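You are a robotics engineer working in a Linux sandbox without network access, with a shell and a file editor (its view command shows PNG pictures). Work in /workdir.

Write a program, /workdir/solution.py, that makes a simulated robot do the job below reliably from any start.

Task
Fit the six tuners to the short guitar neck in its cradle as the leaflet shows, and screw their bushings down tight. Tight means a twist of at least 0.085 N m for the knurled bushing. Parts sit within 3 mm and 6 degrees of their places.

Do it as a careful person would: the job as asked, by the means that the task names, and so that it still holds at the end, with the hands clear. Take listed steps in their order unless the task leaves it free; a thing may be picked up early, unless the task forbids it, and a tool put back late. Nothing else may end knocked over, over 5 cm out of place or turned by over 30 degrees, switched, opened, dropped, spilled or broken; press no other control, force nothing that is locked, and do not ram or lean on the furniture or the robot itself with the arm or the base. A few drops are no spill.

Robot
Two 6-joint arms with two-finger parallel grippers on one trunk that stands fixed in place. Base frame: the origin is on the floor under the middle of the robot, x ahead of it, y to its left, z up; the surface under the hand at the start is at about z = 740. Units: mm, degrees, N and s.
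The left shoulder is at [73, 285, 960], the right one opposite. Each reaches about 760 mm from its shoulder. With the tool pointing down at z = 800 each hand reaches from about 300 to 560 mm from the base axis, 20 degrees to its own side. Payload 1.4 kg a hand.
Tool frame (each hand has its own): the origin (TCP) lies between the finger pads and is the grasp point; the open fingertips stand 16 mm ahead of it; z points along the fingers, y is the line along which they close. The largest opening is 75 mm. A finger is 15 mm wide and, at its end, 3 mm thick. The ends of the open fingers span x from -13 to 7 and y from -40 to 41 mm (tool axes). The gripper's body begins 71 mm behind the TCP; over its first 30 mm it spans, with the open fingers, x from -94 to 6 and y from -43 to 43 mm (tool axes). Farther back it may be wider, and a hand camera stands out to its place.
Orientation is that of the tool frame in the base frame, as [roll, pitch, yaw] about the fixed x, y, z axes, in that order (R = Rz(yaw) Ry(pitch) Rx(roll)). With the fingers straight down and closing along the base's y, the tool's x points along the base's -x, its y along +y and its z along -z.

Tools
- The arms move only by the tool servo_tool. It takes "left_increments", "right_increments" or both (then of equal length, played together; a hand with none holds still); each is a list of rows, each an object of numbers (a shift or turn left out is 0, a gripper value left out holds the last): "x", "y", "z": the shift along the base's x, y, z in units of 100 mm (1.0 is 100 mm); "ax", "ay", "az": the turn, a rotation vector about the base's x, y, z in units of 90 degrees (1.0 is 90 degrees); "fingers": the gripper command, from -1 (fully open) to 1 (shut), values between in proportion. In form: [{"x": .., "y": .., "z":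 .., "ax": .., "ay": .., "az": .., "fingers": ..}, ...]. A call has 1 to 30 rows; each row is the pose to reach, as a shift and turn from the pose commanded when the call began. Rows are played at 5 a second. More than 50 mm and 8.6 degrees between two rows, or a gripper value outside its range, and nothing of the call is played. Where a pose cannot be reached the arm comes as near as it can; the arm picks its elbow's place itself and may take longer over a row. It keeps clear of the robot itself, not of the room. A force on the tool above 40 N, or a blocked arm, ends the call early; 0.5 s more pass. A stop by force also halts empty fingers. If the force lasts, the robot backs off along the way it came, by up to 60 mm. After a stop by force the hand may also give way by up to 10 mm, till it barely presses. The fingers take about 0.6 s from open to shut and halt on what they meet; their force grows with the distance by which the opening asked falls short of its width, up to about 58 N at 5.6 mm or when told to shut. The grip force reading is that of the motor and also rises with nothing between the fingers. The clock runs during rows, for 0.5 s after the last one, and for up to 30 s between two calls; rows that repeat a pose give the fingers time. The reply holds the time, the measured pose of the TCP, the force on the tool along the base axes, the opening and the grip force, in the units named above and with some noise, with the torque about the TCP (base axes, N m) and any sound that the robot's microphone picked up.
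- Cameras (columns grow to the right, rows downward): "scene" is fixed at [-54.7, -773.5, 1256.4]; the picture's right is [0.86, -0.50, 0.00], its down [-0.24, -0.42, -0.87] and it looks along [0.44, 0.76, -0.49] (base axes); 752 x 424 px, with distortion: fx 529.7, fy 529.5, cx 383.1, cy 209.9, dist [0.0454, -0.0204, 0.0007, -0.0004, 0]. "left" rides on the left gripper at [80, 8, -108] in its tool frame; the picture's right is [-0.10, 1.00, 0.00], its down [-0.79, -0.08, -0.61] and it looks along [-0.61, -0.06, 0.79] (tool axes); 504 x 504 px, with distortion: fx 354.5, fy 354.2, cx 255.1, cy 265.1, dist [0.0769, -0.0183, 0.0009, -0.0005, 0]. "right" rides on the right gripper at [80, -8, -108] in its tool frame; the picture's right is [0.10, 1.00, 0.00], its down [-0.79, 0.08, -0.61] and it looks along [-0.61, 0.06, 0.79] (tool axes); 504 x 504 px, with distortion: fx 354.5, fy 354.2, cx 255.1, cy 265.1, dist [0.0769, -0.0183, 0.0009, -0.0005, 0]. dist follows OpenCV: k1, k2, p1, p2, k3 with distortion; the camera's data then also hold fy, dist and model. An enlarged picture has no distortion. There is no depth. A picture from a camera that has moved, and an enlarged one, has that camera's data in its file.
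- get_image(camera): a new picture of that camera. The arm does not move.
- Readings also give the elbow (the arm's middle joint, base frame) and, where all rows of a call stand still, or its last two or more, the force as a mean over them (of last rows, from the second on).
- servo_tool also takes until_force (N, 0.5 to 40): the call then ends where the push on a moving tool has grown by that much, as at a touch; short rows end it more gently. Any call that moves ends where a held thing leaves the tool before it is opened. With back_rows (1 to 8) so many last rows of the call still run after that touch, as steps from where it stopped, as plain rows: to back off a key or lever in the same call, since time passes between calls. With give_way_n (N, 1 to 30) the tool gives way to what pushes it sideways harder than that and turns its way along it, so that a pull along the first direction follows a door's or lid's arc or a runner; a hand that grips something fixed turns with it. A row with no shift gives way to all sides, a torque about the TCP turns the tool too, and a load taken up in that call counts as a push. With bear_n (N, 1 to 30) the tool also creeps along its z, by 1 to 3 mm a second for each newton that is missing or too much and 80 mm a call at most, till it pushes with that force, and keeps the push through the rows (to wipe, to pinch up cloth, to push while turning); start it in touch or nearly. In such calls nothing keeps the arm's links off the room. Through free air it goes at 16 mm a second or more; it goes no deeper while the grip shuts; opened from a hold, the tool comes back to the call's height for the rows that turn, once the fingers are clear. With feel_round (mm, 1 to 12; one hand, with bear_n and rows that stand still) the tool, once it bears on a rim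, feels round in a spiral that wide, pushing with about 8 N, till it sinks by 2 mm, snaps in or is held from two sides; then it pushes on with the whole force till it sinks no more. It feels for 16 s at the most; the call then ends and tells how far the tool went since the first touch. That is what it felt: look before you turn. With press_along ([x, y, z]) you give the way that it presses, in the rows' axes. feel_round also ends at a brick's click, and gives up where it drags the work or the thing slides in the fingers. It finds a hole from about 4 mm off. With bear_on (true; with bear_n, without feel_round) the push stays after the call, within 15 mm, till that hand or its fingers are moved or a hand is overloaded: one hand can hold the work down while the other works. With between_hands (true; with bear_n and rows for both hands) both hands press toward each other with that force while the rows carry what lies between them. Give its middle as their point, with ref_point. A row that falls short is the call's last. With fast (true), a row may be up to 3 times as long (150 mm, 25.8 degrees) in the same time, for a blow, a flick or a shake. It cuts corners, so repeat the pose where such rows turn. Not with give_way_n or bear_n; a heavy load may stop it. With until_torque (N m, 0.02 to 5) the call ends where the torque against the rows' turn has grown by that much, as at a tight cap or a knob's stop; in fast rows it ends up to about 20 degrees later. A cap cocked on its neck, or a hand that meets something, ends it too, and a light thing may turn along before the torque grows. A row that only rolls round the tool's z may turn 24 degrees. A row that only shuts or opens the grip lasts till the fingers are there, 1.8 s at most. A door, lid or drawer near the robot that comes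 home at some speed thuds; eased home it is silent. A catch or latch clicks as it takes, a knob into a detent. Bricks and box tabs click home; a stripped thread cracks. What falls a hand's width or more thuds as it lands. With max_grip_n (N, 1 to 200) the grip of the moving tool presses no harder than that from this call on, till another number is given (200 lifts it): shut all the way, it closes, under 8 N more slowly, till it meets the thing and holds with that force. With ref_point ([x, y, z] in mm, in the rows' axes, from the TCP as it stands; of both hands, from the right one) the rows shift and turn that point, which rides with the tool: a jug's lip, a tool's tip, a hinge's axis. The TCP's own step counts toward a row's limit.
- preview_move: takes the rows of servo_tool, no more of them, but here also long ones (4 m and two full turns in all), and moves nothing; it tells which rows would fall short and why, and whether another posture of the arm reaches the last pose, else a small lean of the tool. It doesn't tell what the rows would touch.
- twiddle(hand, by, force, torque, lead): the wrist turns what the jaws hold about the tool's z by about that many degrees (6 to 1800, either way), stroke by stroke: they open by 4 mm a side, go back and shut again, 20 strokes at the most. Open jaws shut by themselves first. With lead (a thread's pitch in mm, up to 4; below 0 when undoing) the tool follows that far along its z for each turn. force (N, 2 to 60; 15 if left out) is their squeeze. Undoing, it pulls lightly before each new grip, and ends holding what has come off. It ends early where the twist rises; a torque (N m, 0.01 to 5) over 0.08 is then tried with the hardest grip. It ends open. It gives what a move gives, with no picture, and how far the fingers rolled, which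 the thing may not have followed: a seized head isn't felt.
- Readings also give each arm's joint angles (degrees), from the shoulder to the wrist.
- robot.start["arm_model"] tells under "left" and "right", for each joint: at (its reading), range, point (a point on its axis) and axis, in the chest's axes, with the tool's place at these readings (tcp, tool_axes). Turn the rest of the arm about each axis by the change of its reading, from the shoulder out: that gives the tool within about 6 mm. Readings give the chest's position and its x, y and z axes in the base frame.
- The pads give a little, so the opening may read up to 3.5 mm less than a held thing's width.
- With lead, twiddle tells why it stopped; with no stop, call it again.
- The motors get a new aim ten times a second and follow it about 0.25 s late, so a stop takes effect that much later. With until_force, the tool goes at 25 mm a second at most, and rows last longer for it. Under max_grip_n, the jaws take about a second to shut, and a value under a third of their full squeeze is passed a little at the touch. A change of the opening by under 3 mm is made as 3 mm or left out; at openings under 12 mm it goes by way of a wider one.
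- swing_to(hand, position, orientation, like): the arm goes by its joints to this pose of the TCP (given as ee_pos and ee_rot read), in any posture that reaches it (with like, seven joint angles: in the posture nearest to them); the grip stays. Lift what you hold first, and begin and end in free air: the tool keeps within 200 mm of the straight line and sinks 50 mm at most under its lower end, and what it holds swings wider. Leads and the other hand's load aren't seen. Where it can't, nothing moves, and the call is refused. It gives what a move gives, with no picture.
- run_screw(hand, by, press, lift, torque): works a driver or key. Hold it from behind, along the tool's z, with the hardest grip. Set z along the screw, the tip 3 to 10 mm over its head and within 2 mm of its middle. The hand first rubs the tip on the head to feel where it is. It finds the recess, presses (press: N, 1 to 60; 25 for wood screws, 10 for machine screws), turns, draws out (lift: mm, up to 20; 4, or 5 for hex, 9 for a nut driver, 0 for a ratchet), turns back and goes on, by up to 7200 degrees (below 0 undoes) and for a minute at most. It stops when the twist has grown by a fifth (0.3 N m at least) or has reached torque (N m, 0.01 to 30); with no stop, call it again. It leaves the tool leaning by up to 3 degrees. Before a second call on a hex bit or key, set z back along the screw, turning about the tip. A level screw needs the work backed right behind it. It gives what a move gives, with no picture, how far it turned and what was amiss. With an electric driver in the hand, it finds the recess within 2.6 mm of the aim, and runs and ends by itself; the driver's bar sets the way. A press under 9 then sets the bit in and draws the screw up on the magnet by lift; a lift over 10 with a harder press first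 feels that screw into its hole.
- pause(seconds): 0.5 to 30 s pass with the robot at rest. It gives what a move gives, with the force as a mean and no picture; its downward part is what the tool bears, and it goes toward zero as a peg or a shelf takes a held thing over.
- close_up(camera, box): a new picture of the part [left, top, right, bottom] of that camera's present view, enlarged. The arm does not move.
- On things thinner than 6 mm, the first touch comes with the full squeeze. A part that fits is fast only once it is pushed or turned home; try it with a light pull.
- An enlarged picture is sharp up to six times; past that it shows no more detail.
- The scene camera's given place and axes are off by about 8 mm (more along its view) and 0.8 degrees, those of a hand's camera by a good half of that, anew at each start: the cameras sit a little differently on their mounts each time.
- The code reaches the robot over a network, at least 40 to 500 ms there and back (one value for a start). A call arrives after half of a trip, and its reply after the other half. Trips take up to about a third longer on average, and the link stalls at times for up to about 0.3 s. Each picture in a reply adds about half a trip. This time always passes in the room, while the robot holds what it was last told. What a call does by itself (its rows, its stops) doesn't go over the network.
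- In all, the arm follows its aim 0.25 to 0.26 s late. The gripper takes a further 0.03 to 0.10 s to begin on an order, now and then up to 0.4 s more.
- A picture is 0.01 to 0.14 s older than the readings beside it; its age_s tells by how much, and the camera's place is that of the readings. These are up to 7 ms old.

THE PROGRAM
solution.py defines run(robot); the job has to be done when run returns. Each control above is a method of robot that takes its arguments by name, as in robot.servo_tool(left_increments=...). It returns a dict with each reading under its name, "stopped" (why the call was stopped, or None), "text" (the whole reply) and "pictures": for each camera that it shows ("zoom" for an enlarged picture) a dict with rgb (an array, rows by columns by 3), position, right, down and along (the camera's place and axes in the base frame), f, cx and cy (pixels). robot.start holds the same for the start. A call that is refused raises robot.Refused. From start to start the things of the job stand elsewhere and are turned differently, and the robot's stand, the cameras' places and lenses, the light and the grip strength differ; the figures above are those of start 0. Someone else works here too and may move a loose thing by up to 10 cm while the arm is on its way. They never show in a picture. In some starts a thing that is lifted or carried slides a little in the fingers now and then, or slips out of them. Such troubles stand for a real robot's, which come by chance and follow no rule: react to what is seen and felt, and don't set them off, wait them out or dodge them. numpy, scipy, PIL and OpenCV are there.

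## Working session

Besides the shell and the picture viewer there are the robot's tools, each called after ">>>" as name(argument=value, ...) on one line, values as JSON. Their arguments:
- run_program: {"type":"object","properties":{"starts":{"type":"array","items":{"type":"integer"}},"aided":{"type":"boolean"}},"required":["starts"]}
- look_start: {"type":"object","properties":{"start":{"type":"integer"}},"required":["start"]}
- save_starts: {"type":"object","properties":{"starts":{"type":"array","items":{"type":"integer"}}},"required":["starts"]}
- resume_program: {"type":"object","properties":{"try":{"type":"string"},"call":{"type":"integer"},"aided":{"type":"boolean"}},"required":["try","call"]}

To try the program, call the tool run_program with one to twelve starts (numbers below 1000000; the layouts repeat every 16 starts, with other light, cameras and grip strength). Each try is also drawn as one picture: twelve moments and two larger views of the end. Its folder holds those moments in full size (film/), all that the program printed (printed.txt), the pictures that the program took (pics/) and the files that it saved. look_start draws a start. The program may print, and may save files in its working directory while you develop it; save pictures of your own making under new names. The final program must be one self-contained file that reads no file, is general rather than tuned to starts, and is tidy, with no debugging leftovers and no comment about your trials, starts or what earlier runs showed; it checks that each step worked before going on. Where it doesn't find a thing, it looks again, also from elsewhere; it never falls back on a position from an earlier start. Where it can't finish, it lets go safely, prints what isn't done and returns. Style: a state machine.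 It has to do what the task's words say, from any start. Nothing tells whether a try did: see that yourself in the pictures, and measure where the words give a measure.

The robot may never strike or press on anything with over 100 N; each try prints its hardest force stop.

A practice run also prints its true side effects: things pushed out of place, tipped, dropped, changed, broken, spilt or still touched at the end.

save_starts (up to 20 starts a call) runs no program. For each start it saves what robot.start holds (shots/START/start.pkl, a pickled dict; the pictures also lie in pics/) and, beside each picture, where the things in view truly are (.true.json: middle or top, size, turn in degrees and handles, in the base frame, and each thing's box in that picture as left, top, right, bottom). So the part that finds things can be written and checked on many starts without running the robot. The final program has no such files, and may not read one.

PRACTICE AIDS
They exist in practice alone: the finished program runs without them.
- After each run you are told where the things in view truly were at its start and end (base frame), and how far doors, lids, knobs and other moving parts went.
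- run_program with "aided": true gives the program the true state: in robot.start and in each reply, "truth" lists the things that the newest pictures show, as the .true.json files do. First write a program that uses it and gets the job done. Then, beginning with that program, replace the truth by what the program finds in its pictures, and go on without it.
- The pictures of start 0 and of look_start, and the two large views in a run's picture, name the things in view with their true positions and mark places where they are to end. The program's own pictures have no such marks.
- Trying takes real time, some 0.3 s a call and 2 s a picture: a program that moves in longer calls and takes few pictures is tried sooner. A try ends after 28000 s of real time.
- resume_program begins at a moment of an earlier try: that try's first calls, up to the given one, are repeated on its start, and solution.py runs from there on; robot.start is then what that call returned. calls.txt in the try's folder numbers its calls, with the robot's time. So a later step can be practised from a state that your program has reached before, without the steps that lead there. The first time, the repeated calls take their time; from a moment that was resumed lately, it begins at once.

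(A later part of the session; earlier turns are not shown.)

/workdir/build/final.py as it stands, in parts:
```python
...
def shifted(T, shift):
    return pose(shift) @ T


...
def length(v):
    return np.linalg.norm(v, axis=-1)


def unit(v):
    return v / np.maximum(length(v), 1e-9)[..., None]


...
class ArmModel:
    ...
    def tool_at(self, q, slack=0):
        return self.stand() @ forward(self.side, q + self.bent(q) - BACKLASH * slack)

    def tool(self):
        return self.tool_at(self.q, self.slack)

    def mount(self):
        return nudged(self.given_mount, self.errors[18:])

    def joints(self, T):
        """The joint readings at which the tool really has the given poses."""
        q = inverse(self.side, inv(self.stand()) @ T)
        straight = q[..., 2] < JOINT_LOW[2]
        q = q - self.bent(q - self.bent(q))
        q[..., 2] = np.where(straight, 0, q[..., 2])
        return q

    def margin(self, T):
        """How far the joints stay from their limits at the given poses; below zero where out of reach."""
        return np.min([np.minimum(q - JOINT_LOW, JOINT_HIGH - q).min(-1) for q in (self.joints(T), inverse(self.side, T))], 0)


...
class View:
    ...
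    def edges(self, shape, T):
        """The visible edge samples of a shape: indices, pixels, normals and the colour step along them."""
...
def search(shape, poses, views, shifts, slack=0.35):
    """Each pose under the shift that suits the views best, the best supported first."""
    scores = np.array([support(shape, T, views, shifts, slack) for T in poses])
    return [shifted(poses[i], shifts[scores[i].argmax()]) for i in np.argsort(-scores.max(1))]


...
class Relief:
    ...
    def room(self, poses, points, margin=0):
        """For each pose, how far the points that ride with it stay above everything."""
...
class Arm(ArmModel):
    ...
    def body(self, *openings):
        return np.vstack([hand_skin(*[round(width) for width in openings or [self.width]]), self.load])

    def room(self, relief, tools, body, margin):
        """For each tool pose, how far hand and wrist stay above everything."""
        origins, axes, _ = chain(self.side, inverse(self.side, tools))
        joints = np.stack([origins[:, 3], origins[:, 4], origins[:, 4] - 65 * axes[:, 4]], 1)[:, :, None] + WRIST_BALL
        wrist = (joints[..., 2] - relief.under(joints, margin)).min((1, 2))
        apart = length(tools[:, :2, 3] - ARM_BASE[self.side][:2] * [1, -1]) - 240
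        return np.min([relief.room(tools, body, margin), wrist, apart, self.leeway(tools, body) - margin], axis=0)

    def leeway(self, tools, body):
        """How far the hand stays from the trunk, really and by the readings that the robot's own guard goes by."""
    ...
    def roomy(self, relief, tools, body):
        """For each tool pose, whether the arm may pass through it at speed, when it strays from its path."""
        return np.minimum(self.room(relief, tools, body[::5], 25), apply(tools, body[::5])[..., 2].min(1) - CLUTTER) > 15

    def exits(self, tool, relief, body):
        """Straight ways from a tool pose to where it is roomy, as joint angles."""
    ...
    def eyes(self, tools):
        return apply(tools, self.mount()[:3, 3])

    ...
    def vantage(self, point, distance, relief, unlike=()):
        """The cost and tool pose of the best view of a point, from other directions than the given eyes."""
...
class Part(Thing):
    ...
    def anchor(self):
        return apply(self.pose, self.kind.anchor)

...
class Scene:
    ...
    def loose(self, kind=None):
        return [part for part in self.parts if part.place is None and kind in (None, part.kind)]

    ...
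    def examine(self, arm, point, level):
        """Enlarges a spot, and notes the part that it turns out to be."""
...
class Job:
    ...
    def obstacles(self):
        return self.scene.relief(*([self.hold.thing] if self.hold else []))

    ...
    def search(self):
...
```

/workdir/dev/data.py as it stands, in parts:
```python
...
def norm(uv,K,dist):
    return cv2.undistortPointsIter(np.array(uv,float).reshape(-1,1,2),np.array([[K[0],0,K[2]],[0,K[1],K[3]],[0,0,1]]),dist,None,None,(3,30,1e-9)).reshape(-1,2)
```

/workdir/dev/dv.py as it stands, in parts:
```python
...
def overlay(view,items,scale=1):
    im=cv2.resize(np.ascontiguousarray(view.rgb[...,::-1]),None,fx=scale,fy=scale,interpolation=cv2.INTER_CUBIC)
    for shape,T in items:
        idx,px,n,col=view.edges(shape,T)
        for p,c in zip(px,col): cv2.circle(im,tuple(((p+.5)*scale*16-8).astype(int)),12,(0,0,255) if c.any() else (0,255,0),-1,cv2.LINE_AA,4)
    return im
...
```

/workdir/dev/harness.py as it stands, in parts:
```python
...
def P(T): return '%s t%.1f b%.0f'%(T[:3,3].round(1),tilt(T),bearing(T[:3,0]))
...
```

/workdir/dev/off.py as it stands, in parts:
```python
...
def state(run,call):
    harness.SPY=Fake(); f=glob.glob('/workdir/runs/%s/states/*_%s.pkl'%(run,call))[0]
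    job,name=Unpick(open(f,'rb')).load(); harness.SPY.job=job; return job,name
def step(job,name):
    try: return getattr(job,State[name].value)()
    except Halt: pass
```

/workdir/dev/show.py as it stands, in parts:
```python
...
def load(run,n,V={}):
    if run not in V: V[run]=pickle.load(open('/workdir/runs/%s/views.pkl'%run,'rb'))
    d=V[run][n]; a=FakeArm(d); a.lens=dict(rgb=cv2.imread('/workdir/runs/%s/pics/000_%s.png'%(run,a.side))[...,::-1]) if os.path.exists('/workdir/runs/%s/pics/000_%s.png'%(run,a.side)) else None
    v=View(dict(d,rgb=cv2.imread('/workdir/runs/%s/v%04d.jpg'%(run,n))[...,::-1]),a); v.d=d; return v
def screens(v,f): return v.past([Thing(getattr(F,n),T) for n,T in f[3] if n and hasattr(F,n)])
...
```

```bash
cd /workdir/dev; ls ../runs/046_start4/states | tr '\n' ' '; python3 - <<'E'
from off import *
j,n=state('046_start4','INSPECT_281'.split('_')[1]) if False else state('046_start4',284)
a=j.right; T=a.tool_at(a.q); print(a.q,P(T),a.width,a.margin(T)); rel=j.obstacles(); body=a.body()
print('room',a.room(rel,T[None],body,5),'leeway',a.leeway(T[None],body),'roomy',a.roomy(rel,T[None],body))
print(len(list(a.exits(T,rel,body))))
c,V=a.vantage(j.scene.cradle.position+20*Z,210,rel); print(c,P(V),a.joints(V),len(list(a.exits(V,rel,a.body(75)))))
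outward=(T[:3,3]-ARM_BASE[a.side])*[1,1,0]
for rise in (0,20,45,80):
  for sh in (0,.15,.4,1):
    S=shifted(T,rise*Z+sh*unit(outward)*(350-length(outward)))[None]; print(rise,sh,a.margin(S).round(1),a.room(rel,S,body[::5],25).round(),a.leeway(S,body).round())
E
grep -A14 "185\] servo" ../runs/046_start4/log.txt | cut -c1-200
```

```text
CALIBRATE_0.pkl CARRY_127.pkl CARRY_159.pkl CARRY_210.pkl CARRY_237.pkl CARRY_261.pkl FETCH_116.pkl FETCH_148.pkl FETCH_173.pkl FETCH_198.pkl FETCH_224.pkl FETCH_246.pkl FETCH_275.pkl INSPECT_187.pkl INSPECT_281.pkl INSPECT_283.pkl INSPECT_284.pkl RECOVER_185.pkl RECOVER_277.pkl RECOVER_279.pkl RECOVER_281.pkl RECOVER_283.pkl RECOVER_284.pkl SEARCH_104.pkl SEARCH_106.pkl SEARCH_111.pkl SEARCH_113.pkl SEARCH_189.pkl SEARCH_76.pkl SEARCH_88.pkl SEARCH_95.pkl SEARCH_98.pkl SEAT_TUNER_129.pkl SEAT_TUNER_161.pkl SEAT_TUNER_212.pkl SEAT_TUNER_263.pkl SURVEY_64.pkl [42.19 39.54 94.72 87.28  8.24 -5.55] [ 229.7 -166.7  868.5] t143.7 b-130 53.8 0.717346883697445
room [28.86] leeway [33.86] roomy [False]
0
0.3222861906260608 [312.6   0.1 875.6] t180.0 b-90 [ 51.31  40.83  73.12  71.83  -0.85 -37.94] 16
0 0 [0.7] [10.] [34.]
0 0.15 [-2.3] [26.] [50.]
0 0.4 [-8.1] [31.] [56.]
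0 1 [-38.3] [31.] [56.]
20 0 [-2.9] [10.] [34.]
20 0.15 [-5.8] [26.] [50.]
20 0.4 [-11.6] [31.] [56.]
20 1 [-40.4] [31.] [56.]
45 0 [-7.6] [16.] [40.]
45 0.15 [-10.4] [26.] [50.]
45 0.4 [-16.1] [31.] [56.]
45 1 [-43.1] [31.] [56.]
80 0 [-14.5] [31.] [56.]
80 0.15 [-17.2] [31.] [56.]
80 0.4 [-22.9] [31.] [56.]
80 1 [-46.7] [31.] [56.]
   [185] servo_tool stopped=stopped in row 5 (right hand): the held thing left the tool; the commanded pose is now the measured one | 
PRINT Trouble in FETCH: the right arm was stopped: stopped in row 5 (right hand): the held thing left the tool; the commanded pose is now the measured one
== RECOVER [185 t=354 real=713 pics=89]
== INSPECT [187 t=357 real=717 pics=89]
    local v89 C0.67 [ 0.6 -0.   0.5 -0.  -0.1 -0.1]
  track TUNER True v89 C0.67 T0.93 [294.6 -47.1 764.7] t1.8 b179 moved [ 0.8 -0.4 -0.4 -1.7 -0.6 -0.7]
  check_tuner True [ 0.8 -0.4 -0.4 -1.7 -0.6 -0.7] | tune[278, -47, 785] y90 t0
    local v89 C0.67 T0.93 [ 0.6 -0.   0.5 -0.  -0.  -0. ]
  track TUNER True v89 C0.67 T0.94 [341.6  -5.  764.9] t0.4 b-0 moved [-0.2 -0.3 -0.2  0.4  0.3  0. ]
  check_tuner True [-0.2 -0.3 -0.2  0.4  0.3  0. ] | tune[356, -5, 785] y-90 t0
== SEARCH [189 t=360 real=725 pics=90]
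  examine [ 329. -238.  755.] v91 B0.61 T0.89 -> tuner [ 344.7 -210.2  746.7] t0.4 b-120 | tune[337, -223, 769] y150 t0
  examine [468. -54. 760.] v92 B0.53 T0.21 -> nothing
  examine [ 259. -147.  755.] v93 B0.17 T0.26 -> nothing
  examine [422. -49. 760.] v94 B0.41 T0.24 -> nothing
```

```bash
cd /workdir; grep -B12 -A22 "jaws closed" runs/046_start2/log.txt | grep -v "nothing" | cut -c1-190; tail -8 runs/046_start2/log.txt | cut -c1-200
```

```text
  hold v168 B0.91 w12.7 offset [ 3.4 -0.  18.6] change [-0. -0. -0. -0. -0. -0.] at [392.8  44.3 811.2] t0.1 b45 | bush[394, 44, 818] y-161 t1
    local v168 B0.91 N0.93 [-0.3 -0.2 -0.4  0.1  0.1 -0.2]
  sink 3.5 True lag [0.5 0.  0.6] F [-0.21 -0.15  1.31] before 0.6
  sink 7.5 True lag [ 0.2  0.1 -0.4] F [-0.35 -0.46  1.88] before 0.6
  check_bushing 7 v169  [392.6  44.7 791.9] t0.1 b-0 | bush[393, 45, 798] y-161 t0
== FETCH [414 t=669 real=1266 pics=170]
  stock v170 right parts 12 dropped []
  sight True v173 B0.93 [ 479.8 -289.6  738.8] t0.8 b-1 moved [0.5 0.3 0.7] | bush[480, -290, 746] y42 t0
  take cost 1.0 right w 13 [ 482.9 -290.6  758. ] t179.2 b164 q [-0. 58. 70. 54. -0. 13.]
  track BUSHING True v174 B0.91 [ 480.5 -290.1  739. ] t0.9 b-1 moved [ 0.7 -0.5  0.2  0.1 -0.1 -0. ]
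PRINT Trouble in FETCH: the jaws closed on 0 mm instead of 13
== RECOVER [424 t=689 real=1299 pics=175]
== INSPECT [426 t=693 real=1303 pics=175]
  track NECK True v175 N0.71 [417.3  42.9 790.8] t0.3 b-0 moved [ 1.  -2.4  0.8 -0.3  0.1 -0.4]
  track NECK True v175 N0.71 [417.3  42.9 790.1] t0.0 b-0 moved [-0.1  0.   0.4 -0.   0.  -0. ]
  check_bushing 5 v175 N0.71 [441.    1.1 790.1] t0.2 b-0 | bush[441, 3, 798] y-179 t0
  check_bushing 5 v175 N0.71 [393.7  43.2 790.1] t0.1 b-0 | bush[393, 45, 798] y-161 t0
== FETCH [428 t=696 real=1308 pics=176]
  track BUSHING False v176 B-0.07 [ 480.5 -290.1  739. ] t0.9 b-1 moved [0. 0. 0. 0. 0. 0.]
  stock v176 right parts 11 dropped [array([ 480., -290.,  745.])]
== SEARCH [431 t=701 real=1320 pics=178]
  stock v178 right parts 11 dropped []
== SEARCH [435 t=709 real=1332 pics=180]
  examine [ 323. -252.  747.] v181 B0.92 -> bushing [ 320.5 -243.2  748.5] t92.2 b16 | bush[323, -249, 747] y19 t92
  stock v180 right parts 12 dropped []
== FETCH [441 t=716 real=1355 pics=185]
  stock v185 right parts 12 dropped []
  sink 3.5 True lag [-2.4  0.7  3.1] F [ 1.55 -0.22  3.98] before 3.0
  sink 7.5 False lag [-1.7  1.7  5.2] F [-5.77 -4.61  7.02] before 3.0
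  hold v218 B0.88 w12.5 offset [-4.5  1.2 20. ] change [-0.  -0.   0.   0.2 -0.1  0.1] at [389.9  90.8 803.5] t1.6 b150 | bush[390, 91, 812] y-29 t12
    local v218 B0.88 N0.57 [-2.1  2.7 -0.7 -0.   0.  -0.1]
  hold v219 B0.88 w12.5 offset [-4.   1.1 19.2] change [-0.  -0.1  0.   0.3 -0.   0.1] at [390.3  88.  818.4] t0.7 b150 | bush[390, 88, 823] y-30 t10
PRINT Trouble in SET_BUSHING: the cradle or the neck is not where it was
== RECOVER [533 t=847 real=1607 pics=220]
END [533 t=847 real=1607 pics=220]
```

```bash
cd /workdir; grep -A30 "== CARRY .50[4-9]" runs/046_start2/log.txt | cut -c1-180 | head -32; python3 dev/show.py 046_start2 207,210,217,219 both
```

```text
== CARRY [505 t=820 real=1525 pics=208]
  hold v208 B0.89 w12.5 offset [-4.7  1.9 21.1] change [-0.7  0.   0.4  0.  -1.5  0.2] at [394.4  81.4 944.8] t4.3 b155 | bush[394, 81, 951] y-24 t5
  destination 34 [393.6  85.1 797.1] t0.0 b150 q [ 34.  57.  67.  55. -33. 109.]
== SET_BUSHING [507 t=824 real=1534 pics=209]
  hold v209 B0.87 w12.5 offset [-4.8  1.8 21.1] change [-0.1 -0.  -0.1  0.1 -0.7  0.1] at [387.6  84.3 835.8] t1.0 b149 | bush[386, 86, 844] y-30 t10
    local v209 B0.87 N0.72 [-0.2  0.8 -0.4 -0.  -0.  -0.1]
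  hold v210 B0.89 w12.5 offset [-5.   1.7 21. ] change [-0.2 -0.1 -0.1  0.2 -1.   0.2] at [388.8  84.7 816.9] t1.2 b149 | bush[387, 86, 824] y-30 t10
    local v210 B0.89 N0.68 [-0.2  0.8 -0.1 -0.  -0.   0. ]
  hold v211 B0.89 w12.5 offset [-5.1  1.7 21. ] change [-0.1 -0.1 -0.   0.2 -0.3  0.1] at [390.2  86.3 808. ] t0.7 b149 | bush[389, 88, 816] y-30 t11
    local v211 B0.89 N0.65 [-0.2  0.8 -0.1 -0.   0.  -0.1]
  sink 3.5 True lag [-1.4 -0.1  1.9] F [-4.02 -2.27  2.75] before 0.7
  sink 7.5 False lag [-1.4  1.8  5. ] F [-1.89 -1.6   5.19] before 0.7
  hold v212 B0.88 w12.5 offset [-5.1  1.6 21. ] change [ 0.  -0.   0.   0.2 -0.   0.1] at [391.2  88.7 803.2] t1.7 b150 | bush[391, 89, 812] y-29 t12
    local v212 B0.88 N0.67 [-1.5  1.6 -0.4 -0.   0.  -0.1]
  hold v213 B0.88 w12.5 offset [-4.2  1.5 19.8] change [ 0.  -0.1  0.1  0.3  0.2  0.2] at [387.1  86.5 820.3] t1.4 b149 | bush[387, 86, 826] y-30 t11
    local v213 B0.88 N0.56 [-1.1  2.8  0.  -0.  -0.   0.2]
  hold v214 B0.88 w12.5 offset [-4.2  1.5 19.8] change [ 0.  -0.   0.   0.2  0.4  0.1] at [391.   88.  809.2] t1.0 b149 | bush[390, 88, 815] y-29 t11
    local v214 B0.88 N0.74 [-0.9  2.4 -0.2 -0.  -0.   0.1]
  sink 3.5 False lag [-0.1  0.1  3. ] F [-3.06 -3.65  5.98] before 1.1
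  hold v215 B0.88 w12.5 offset [-4.3  1.3 19.8] change [-0.1 -0.1 -0.   0.2 -0.5  0.1] at [391.9  88.4 804.9] t0.4 b150 | bush[392, 88, 812] y-29 t10
    local v215 B0.88 N0.63 [-1.9  2.9 -0.6 -0.  -0.   0. ]
  hold v216 B0.88 w12.5 offset [-4.5  1.3 20. ] change [-0.  -0.   0.   0.3 -0.3  0.1] at [391.1  88.7 819.4] t0.3 b149 | bush[391, 89, 825] y-30 t10
    local v216 B0.88 N0.79 [-1.1  3.2  0.1 -0.  -0.   0.2]
  hold v217 B0.88 w12.5 offset [-4.5  1.3 20. ] change [-0.  -0.1  0.   0.2  0.1  0.1] at [388.7  87.6 806.2] t1.2 b150 | bush[389, 88, 812] y-30 t10
    local v217 B0.88 N0.72 [-1.2  3.1 -0.1 -0.  -0.   0.2]
  sink 3.5 True lag [-2.4  0.7  3.1] F [ 1.55 -0.22  3.98] before 3.0
  sink 7.5 False lag [-1.7  1.7  5.2] F [-5.77 -4.61  7.02] before 3.0
  hold v218 B0.88 w12.5 offset [-4.5  1.2 20. ] change [-0.  -0.   0.   0.2 -0.1  0.1] at [389.9  90.8 803.5] t1.6 b150 | bush[390, 91, 812] y-29 t12
    local v218 B0.88 N0.57 [-2.1  2.7 -0.7 -0.   0.  -0.1]
  hold v219 B0.88 w12.5 offset [-4.   1.1 19.2] change [-0.  -0.1  0.   0.3 -0.   0.1] at [390.3  88.  818.4] t0.7 b150 | bush[390, 88, 823] y-30 t10
PRINT Trouble in SET_BUSHING: the cradle or the neck is not where it was
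207 [('BUSHING', np.float64(0.89), array([613.9, -99. , 802.9]), 4)]
210 [('BUSHING', np.float64(0.89), array([388.8,  84.7, 816.9]), 1), ('NECK', np.float64(0.68), array([417.1,  43.7, 790. ]), 0), ('POST', np.float64(0.0), array([393.4,  85.9, 764.9]), 0)]
217 [('BUSHING', np.float64(0.88), array([388.7,  87.6, 806.2]), 1), ('NECK', np.float64(0.72), array([416.1,  46. , 790. ]), 0), ('POST', np.float64(0.0), array([392.3,  88.1, 764.9]), 0)]
219 [('BUSHING', np.float64(0.88), array([390.3,  88. , 818.4]), 1), ('NECK', np.float64(0.33), array([416.6,  45. , 790.4]), 0)]
```

View /workdir/tmp/a.png

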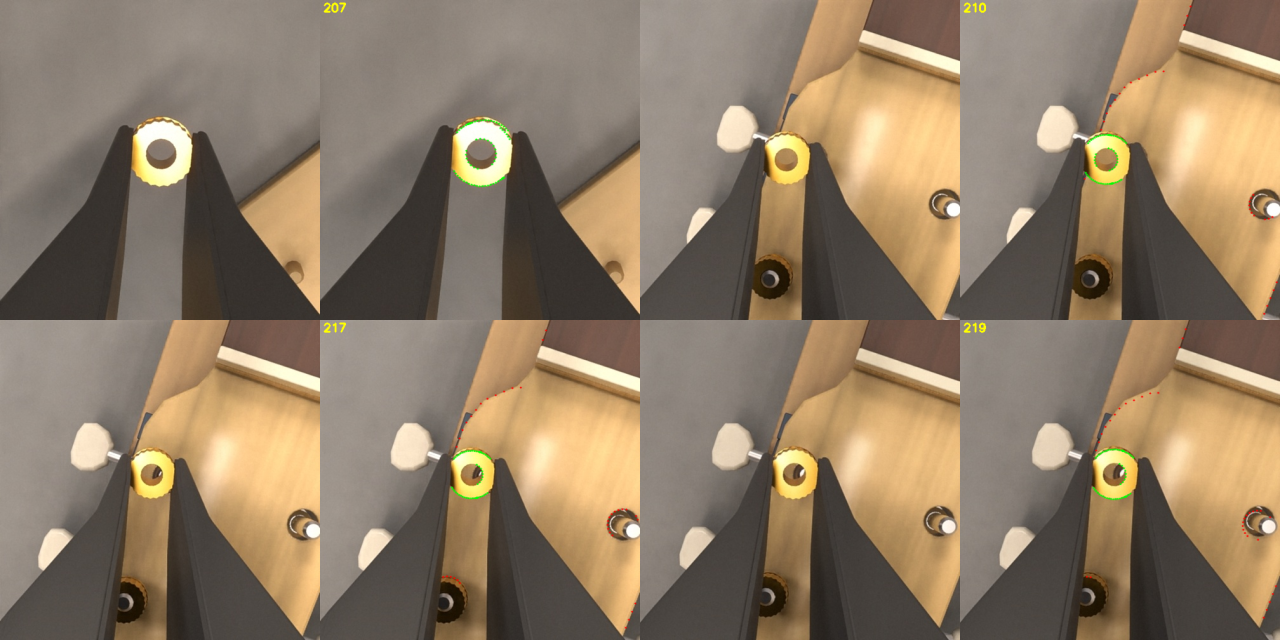

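```bash
cd /workdir/dev; grep -n "==\|take cost" ../runs/046_start13/log.txt | tail -3;  python3 - <<'E'
from off import *
for run,call in (('046_start13',246),('046_start6',262)):
    call=sorted([int(f.split('_')[-1][:-4]) for f in glob.glob('/workdir/runs/%s/states/FETCH*'%run)])[-1]
    j,n=state(run,call); t=time.time(); step(j,n); a=j.right; T=a.tool(); print(run,call,P(T),T[:3,2],a.q,'eye',a.eyes(T),'look',(T@a.mount())[:3,2],time.time()-t,[p.anchor.round() for p in j.scene.loose(TUNERS)])
E
ls ../runs/046_start13/v*.jpg | tail -1; ls ../runs/046_start6/v*.jpg | tail -1
```

```text
133:== CARRY [225 t=428 real=847 pics=106]
136:== SEAT_TUNER [227 t=433 real=857 pics=107]
154:== FETCH [246 t=453 real=890 pics=114]
046_start13 246 [ 711.7 -301.2  821.9] t124.7 b-174 [ 0.82  0.09 -0.57] [-1.37 63.56 59.08  5.19 -6.93 -8.09] eye [ 577.09 -325.63  821.54] look [0.98 0.17 0.05] 11.53192949295044 [array([ 696., -319.,  743.])]
046_start6 262 [ 579.3 -115.1  810.5] t128.3 b-92 [ 0.04  0.78 -0.62] [  8.61  64.84  50.35  51.45 -51.13 -70.55] eye [ 583.49 -248.12  819.57] look [-0.02  1.   -0.01] 11.08626413345337 [array([582., -76., 752.]), array([ 695., -323.,  743.]), array([ 610., -314.,  747.])]
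../runs/046_start13/v0114.jpg
../runs/046_start6/v0121.jpg
```

```bash
cd /workdir; grep -h "examine" runs/046_start*/log.txt | grep -v nothing | python3 -c "
import sys,re,numpy as np
for l in sys.stdin:
    m=re.search(r'-> (\w+) \[(.*?)\] t([\d.]+) b(\S+) \| (\w*)\[?(.*?)\]? y',l)
    if not m: print('NOTRUTH',l[:150]); continue
    p=np.array(m[2].split(),float); t=np.array(m[6].split(','),float)
    if m[1][:4]!=m[5] or np.linalg.norm(p[:2]-t[:2])>(30 if m[1]=='tuner' else 9): print(l.strip()[:170])
"; grep -h "examine" runs/046_start*/log.txt | grep -v nothing | grep tuner | grep -o " T0\.[0-9]*" | sort | tr -d '\n'; echo; grep -c "examine.*nothing" runs/046_start*/log.txt | tr '\n' ' '; grep -n "examine.*tuner" runs/046_start6/log.txt | cut -c1-150
```

```text
examine [ 344. -182.  756.] v104 B0.78 -> bushing [ 333.5 -171.3  758.2] t90.5 b77 | bush[340, -163, 755] y-79 t0
examine [ 591. -414.  747.] v131 B0.68 T0.60 -> tuner [ 568.4 -444.4  747.7] t89.6 b60 | bush[588, -266, 746] y62 t0
examine [395.  42. 772.] v137 B0.75 -> bushing [403.3  53.6 768.6] t58.0 b-30 | tune[378, 45, 785] y90 t0
examine [401.  41. 772.] v174 B0.73 T0.70 -> tuner [395.9  77.  765.6] t0.2 b-89 | tune[378, 45, 785] y90 t0
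examine [ 683. -323.  747.] v54 B0.56 T0.61 -> tuner [ 720.7 -342.6  741. ] t22.6 b138 | tune[501, -220, 760] y-54 t0
examine [ 605. -310.  747.] v83 B0.75 T0.67 -> tuner [ 616.  -329.7  774.4] t134.0 b109 | tune[501, -220, 760] y-54 t0
examine [ 494. -478.  747.] v55 B0.56 T0.58 -> tuner [ 531.9 -471.6  741.7] t16.3 b171 | tune[454, -398, 760] y-105 t0
 T0.58 T0.60 T0.61 T0.61 T0.65 T0.67 T0.67 T0.70 T0.73 T0.74 T0.74 T0.76 T0.80 T0.80 T0.81 T0.81 T0.81 T0.82 T0.82 T0.83 T0.83 T0.83 T0.85 T0.85 T0.86 T0.86 T0.86 T0.86 T0.86 T0.87 T0.87 T0.87 T0.87 T0.87 T0.88 T0.88 T0.88 T0.88 T0.89 T0.89 T0.89 T0.89 T0.89 T0.90 T0.90 T0.90 T0.90 T0.90 T0.91 T0.91 T0.91 T0.91 T0.91 T0.91 T0.91 T0.91 T0.91 T0.92 T0.92 T0.92 T0.92 T0.93
runs/046_start1/log.txt:15 runs/046_start13/log.txt:17 runs/046_start2/log.txt:25 runs/046_start3/log.txt:27 runs/046_start4/log.txt:25 runs/046_start5/log.txt:37 runs/046_start6/log.txt:17 runs/046_start7/log.txt:19 5:  examine [589. -76. 747.] v36 B0.55 T0.83 -> tuner [ 582.6 -108.2  744.1] t1.5 b87 | tune[579, -97, 769] y-4 t0
6:  examine [ 383. -168.  747.] v37 B0.59 T0.90 -> tuner [ 383.7 -199.6  739.1] t1.8 b90 | tune[380, -188, 760] y0 t0
7:  examine [ 441. -125.  756.] v38 B0.59 T0.87 -> tuner [440.4 -92.8 745.9] t2.2 b-90 | tune[437, -110, 769] y-180 t0
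8:  examine [ 481. -125.  756.] v39 B0.53 T0.91 -> tuner [480.  -92.5 746.9] t0.5 b-90 | tune[477, -110, 769] y-180 t0
9:  examine [292. -48. 747.] v40 B0.68 T0.92 -> tuner [301.1 -18.2 740.4] t1.8 b-107 | tune[292, -34, 760] y164 t0
10:  examine [ 519. -205.  747.] v41 B0.54 T0.80 -> tuner [ 491.7 -225.8  738.7] t0.4 b36 | tune[501, -220, 760] y-54 t0
28:  examine [ 683. -323.  747.] v54 B0.56 T0.61 -> tuner [ 720.7 -342.6  741. ] t22.6 b138 | tune[501, -220, 760] y-54 t0
86:  examine [ 605. -310.  747.] v83 B0.75 T0.67 -> tuner [ 616.  -329.7  774.4] t134.0 b109 | tune[501, -220, 760] y-54 t0
```

```bash
cd /workdir/dev; cat > m.py <<'E'
"""python3 dev/m.py run:n run:n ... : best fits of several runs' views -> tmp/a.png"""
from show import *
ims=[]
for a in sys.argv[1:]:
    run,n=a.split(':'); run=glob_run=run if '_' in run else None; v=load(run,int(n)); im=overlay(v,[]); fs=v.d['fits']
    for k in dict.fromkeys(f[0] for f in fs):
        f=max([f for f in fs if f[0]==k],key=lambda f:f[2])
        if k and (k not in('TUNER','BUSHING') or f[2]>.5):
            idx,px,_,col=screens(v,f).edges(getattr(F,k),f[1])
            for p,c in zip(px,col): cv2.circle(im,tuple((p*16).astype(int)),12,(0,0,255) if k!='BUSHING' else (0,255,0),-1,cv2.LINE_AA,4)
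    cv2.putText(im,a,(5,22),0,.8,(0,255,255),2); ims.append(cv2.resize(im,(504,504)))
c=min(len(ims),4 if len(ims)>6 else 3 if len(ims)!=4 else 2); ims+=[ims[0]*0]*(-len(ims)%c); out=np.vstack([np.hstack(ims[i:i+c]) for i in range(0,len(ims),c)])
if c>2: out=cv2.resize(out,None,fx=1280/out.shape[1],fy=1280/out.shape[1],interpolation=cv2.INTER_AREA)
cv2.imwrite('/workdir/tmp/a.png',out)
E
grep -l "v104 B0.78" ../runs/046*/log.txt; grep -l "v131 B0.68" ../runs/046*/log.txt;  grep -l "v137 B0.75" ../runs/046*/log.txt; python3 m.py 046_start1:104 046_start3:131 046_start5:137 046_start5:174 046_start6:54 046_start6:83 046_start7:55 046_start13:114
```

```text
../runs/046_start1/log.txt
../runs/046_start3/log.txt
../runs/046_start5/log.txtTraceback (most recent call last):
  File "/workdir/dev/m.py", line 5, in <module>
    run,n=a.split(':'); run=glob_run=run if '_' in run else None; v=load(run,int(n)); im=overlay(v,[]); fs=v.d['fits']
                                                                    ~~~~^^^^^^^^^^^^
  File "/workdir/dev/show.py", line 4, in load
    if run not in V: V[run]=pickle.load(open('/workdir/runs/%s/views.pkl'%run,'rb'))
                                        ~~~~^^^^^^^^^^^^^^^^^^^^^^^^^^^^^^^^^^^^^^^
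FileNotFoundError: [Errno 2] No such file or directory: '/workdir/runs/046_start6/views.pkl'
```

View /workdir/tmp/a.png

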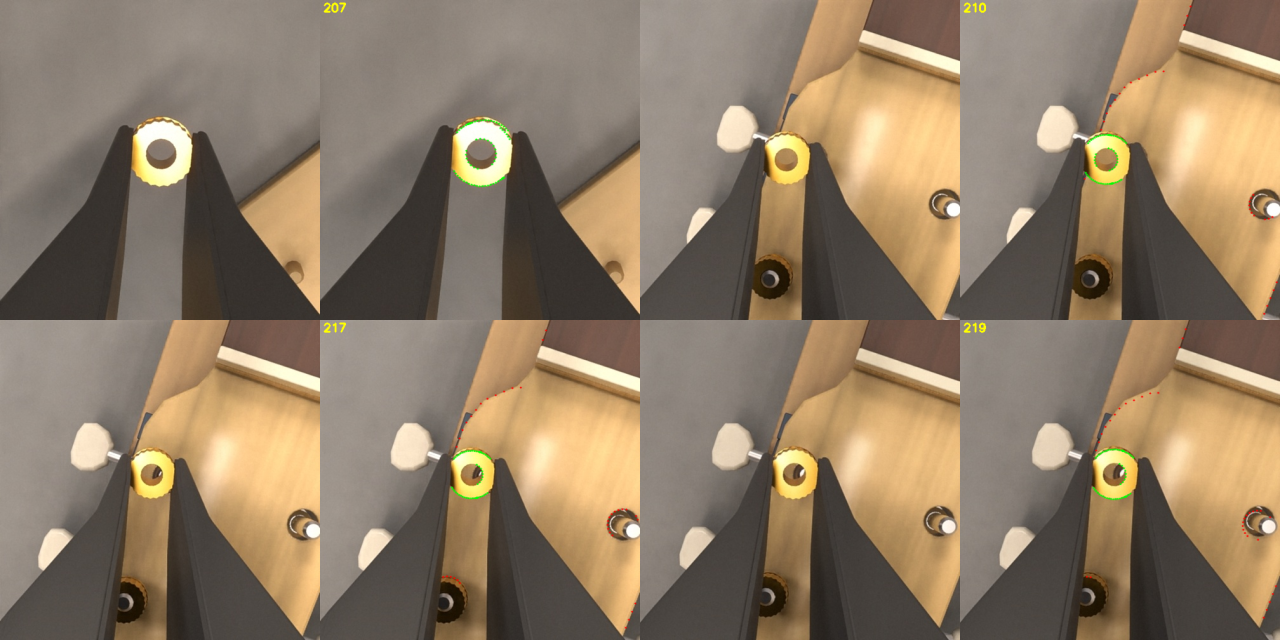

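```bash
cd /workdir/dev; python3 m.py 046_start1:104 046_start3:131 046_start5:137 046_start5:174 046_start7:55 046_start13:114; python3 -c "
import cv2,numpy as np
a=cv2.imread('../tmp/a.png'); w=a.shape[1]//3
b=np.hstack([cv2.resize(cv2.imread('../runs/046_start6/v%04d.jpg'%n),(w,w)) for n in (54,83,121)])
cv2.imwrite('../tmp/a.png',cv2.resize(np.vstack([a[:,:3*w],b]),None,fx=.8,fy=.8))"
```

```text
(no output)
```

View /workdir/tmp/a.png

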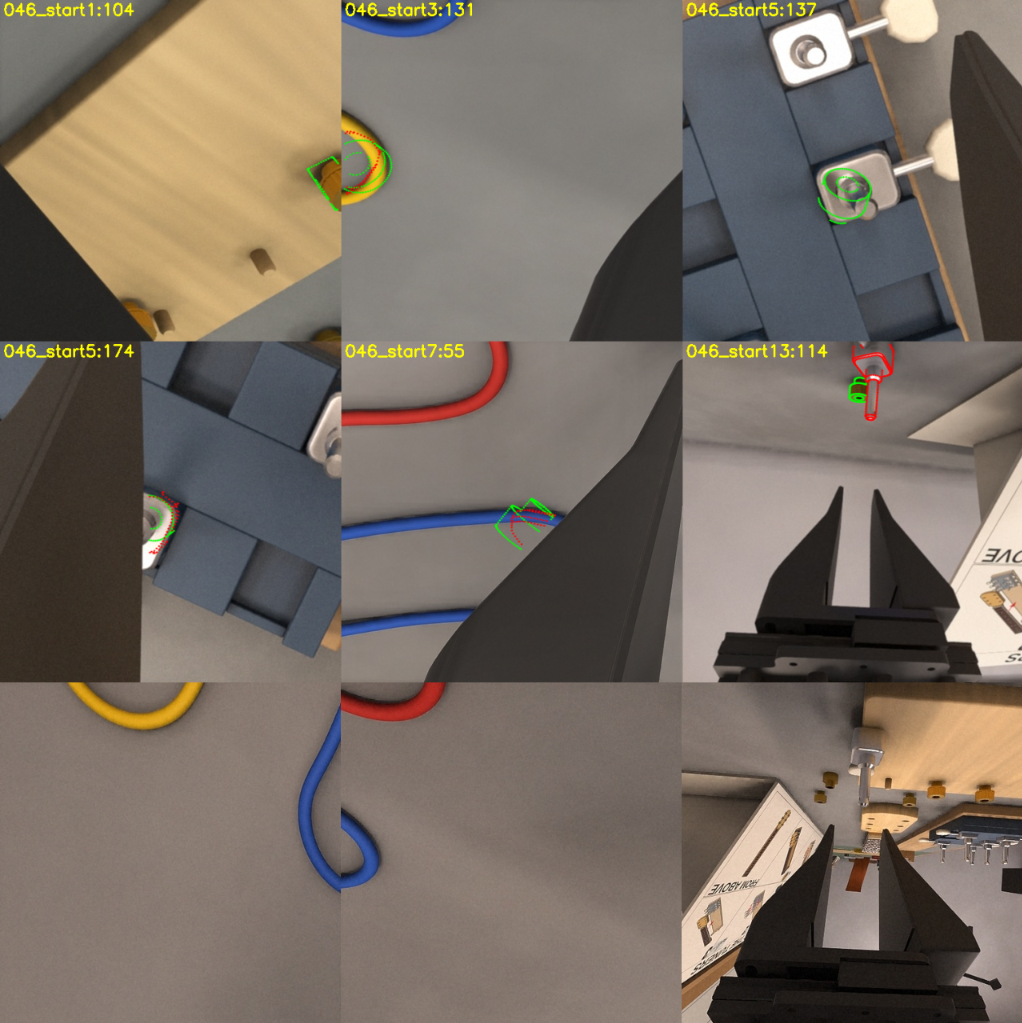

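```bash
cd /workdir; awk '/v102 T0.70/{f=1} f' runs/046_start5/log.txt | grep -v "nothing\|^  hold\|local\|sink" | cut -c1-165 | head -64
```

```text
PRINT Trouble in SEAT_TUNER: the cradle or the neck is not where it was
== RECOVER [215 t=450 real=845 pics=103]
== CARRY [216 t=453 real=849 pics=103]
  destination 1 [442.6  45.1 768.6] t0.0 b0 q [45. 57. 61. 46. 11. 43.]
== SEAT_TUNER [218 t=456 real=855 pics=104]
PRINT Trouble in SEAT_TUNER: the cradle or the neck is not where it was
== RECOVER [221 t=458 real=860 pics=106]
== CARRY [222 t=461 real=864 pics=106]
  destination 1 [442.6  45.1 768.6] t0.0 b0 q [45. 57. 61. 46. 11. 43.]
== SEAT_TUNER [224 t=464 real=869 pics=107]
PRINT Trouble in SEAT_TUNER: the cradle or the neck is not where it was
== RECOVER [229 t=469 real=879 pics=110]
== INSPECT [238 t=489 real=902 pics=110]
  track TUNER False v110 C0.45 T0.14 [441.6  89.2 766.3] t0.4 b0 moved [0. 0. 0. 0. 0. 0.]
  check_tuner False [ 0.  0. -0. -0. -0.  0.] | tune[456, 3, 785] y-90 t0
  track TUNER False v110 C0.45 T0.19 [393.6  89.1 766.2] t0.4 b-180 moved [0. 0. 0. 0. 0. 0.]
  check_tuner False [-0. -0. -0.  0. -0. -0.] | tune[378, 45, 785] y90 t0
  track TUNER False v110 C0.45 T0.22 [441.7  47.2 766.1] t0.4 b0 moved [0. 0. 0. 0. 0. 0.]
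  check_tuner False [ 0.  0.  0. -0.  0.  0.] | tune[456, 3, 785] y-90 t0
== SEARCH [240 t=492 real=914 pics=111]
  examine [474.   4. 747.] v112 B0.53 T0.74 -> tuner [442.4   5.  740.6] t0.3 b-1 | tune[456, 3, 785] y-90 t0
  examine [351.   4. 747.] v113 B0.57 T0.81 -> tuner [385.4   3.4 741.8] t2.6 b180 | tune[378, 3, 785] y90 t0
  examine [333.  73. 747.] v114 B0.60 T0.81 -> tuner [311.8  92.8 738.8] t1.0 b-43 | tune[320, 83, 760] y-133 t0
  examine [351.  50. 747.] v115 B0.51 T0.83 -> tuner [385.9  49.4 742.6] t2.5 b-180 | tune[378, 45, 785] y90 t0
  stock v111 right parts 12 dropped []
== FETCH [258 t=499 real=1063 pics=128]
  track TUNER False v128 T0.82 [385.9  49.4 742.6] t2.5 b-180 moved [0. 0. 0. 0. 0. 0.]
  stock v128 left parts 11 dropped [array([372.,  49., 763.])]
  sight True v129 T0.85 [311.8  93.2 738.8] t0.3 b-43 moved [-0.3  0.5  1.5] | tune[320, 83, 760] y-133 t0
  take cost 0.0 left w 17 [313.2  91.8 760. ] t179.7 b137 q [-38.  39. 106.  38.   3.   4.]
  track TUNER True v130 T0.86 [311.3  93.3 738.7] t0.0 b-43 moved [-0.5  0.  -0.1 -0.   0.3  0.2]
  took w16.9 [269 t=588 real=1094 pics=131]
== CARRY [269 t=588 real=1094 pics=131]
  destination 5 [441.6  89.1 768.6] t0.0 b0 q [-25.  57.  64.  62.   2. -25.]
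== SEAT_TUNER [271 t=591 real=1101 pics=132]
  track TUNER True v135 C0.52 T0.79 [443.   88.2 765.1] t0.3 b0 moved [-0.3  0.3 -0.3  0.2  0.2  0.3]
  check_tuner True [-0.3  0.3 -0.3  0.2  0.2  0.3] | tune[456, 88, 785] y-90 t0
== SEARCH [283 t=604 real=1126 pics=136]
  examine [395.  42. 772.] v137 B0.75 -> bushing [403.3  53.6 768.6] t58.0 b-30 | tune[378, 45, 785] y90 t0
  stock v136 left parts 12 dropped []
== SEARCH [289 t=609 real=1152 pics=140]
  examine [458.  78. 759.] v144 B0.64 T0.67 -> tuner [436.8  68.8 785.1] t134.9 b29 | tune[456, 88, 785] y-90 t0
  stock v140 left parts 13 dropped []
== FETCH [295 t=624 real=1194 pics=145]
  stock v145 right parts 13 dropped []
  sight True v147 T0.83 [ 382.  -280.8  740.8] t0.1 b41 moved [1.9 0.3 1.6] | tune[393, -269, 760] y-50 t0
  take cost 8.5 right w 5 [ 383.  -285.9  777.7] t149.9 b101 q [-17.  39. 112.  38. -25.  57.]
  track TUNER True v148 T0.74 [ 382.2 -281.3  740.6] t0.1 b41 moved [ 0.2 -0.5 -0.2 -0.  -0.  -0. ]
  took w4.4 [307 t=674 real=1240 pics=149]
== CARRY [307 t=674 real=1240 pics=149]
  destination None [294.3  40.9 740. ] t0.0 b60 q [ 41.  39. 113.  16. -31. 103.]
  sight True v151 T0.88 [291.6  40.5 737.7] t1.4 b59 moved [-2.6  0.3 -1.7] | tune[297, 54, 760] y-31 t0
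== FETCH [316 t=687 real=1259 pics=152]
  examine [366.  36. 747.] v153 B0.51 T0.73 -> tuner [398.5  34.2 740.5] t23.0 b-174 | tune[378, 45, 785] y90 t0
  stock v152 left parts 14 dropped []
  sight True v154 T0.80 [292.7  40.4 739.1] t0.6 b59 moved [0.6 0.2 1.2] | tune[297, 54, 760] y-31 t0
  take cost 0.0 left w 17 [293.5  42.2 760.3] t179.4 b59 q [-53.  36. 110.  36.   3.  67.]
  track TUNER True v155 T0.87 [291.6  39.1 738.8] t0.6 b59 moved [-1.1 -1.3 -0.3  0.3  0.  -0.3]
  took w16.9 [328 t=712 real=1292 pics=156]
== CARRY [328 t=712 real=1292 pics=156]
  destination 2 [393.6  89.  768.6] t0.0 b-180 q [-28.  46.  84.  52.   2. -29.]
== SEAT_TUNER [331 t=718 real=1302 pics=157]
  track TUNER True v160 C0.38 T0.88 [395.   86.9 765. ] t0.2 b180 moved [ 0.1  0.3  0.1 -0.2  0.  -0.2]
  check_tuner True [ 0.1  0.3  0.1 -0.2  0.  -0.2] | tune[378, 87, 785] y90 t0
```

```bash
cd /workdir/dev; python3 m.py 046_start5:110 046_start4:89 046_start2:175
```

```text
(no output)
```

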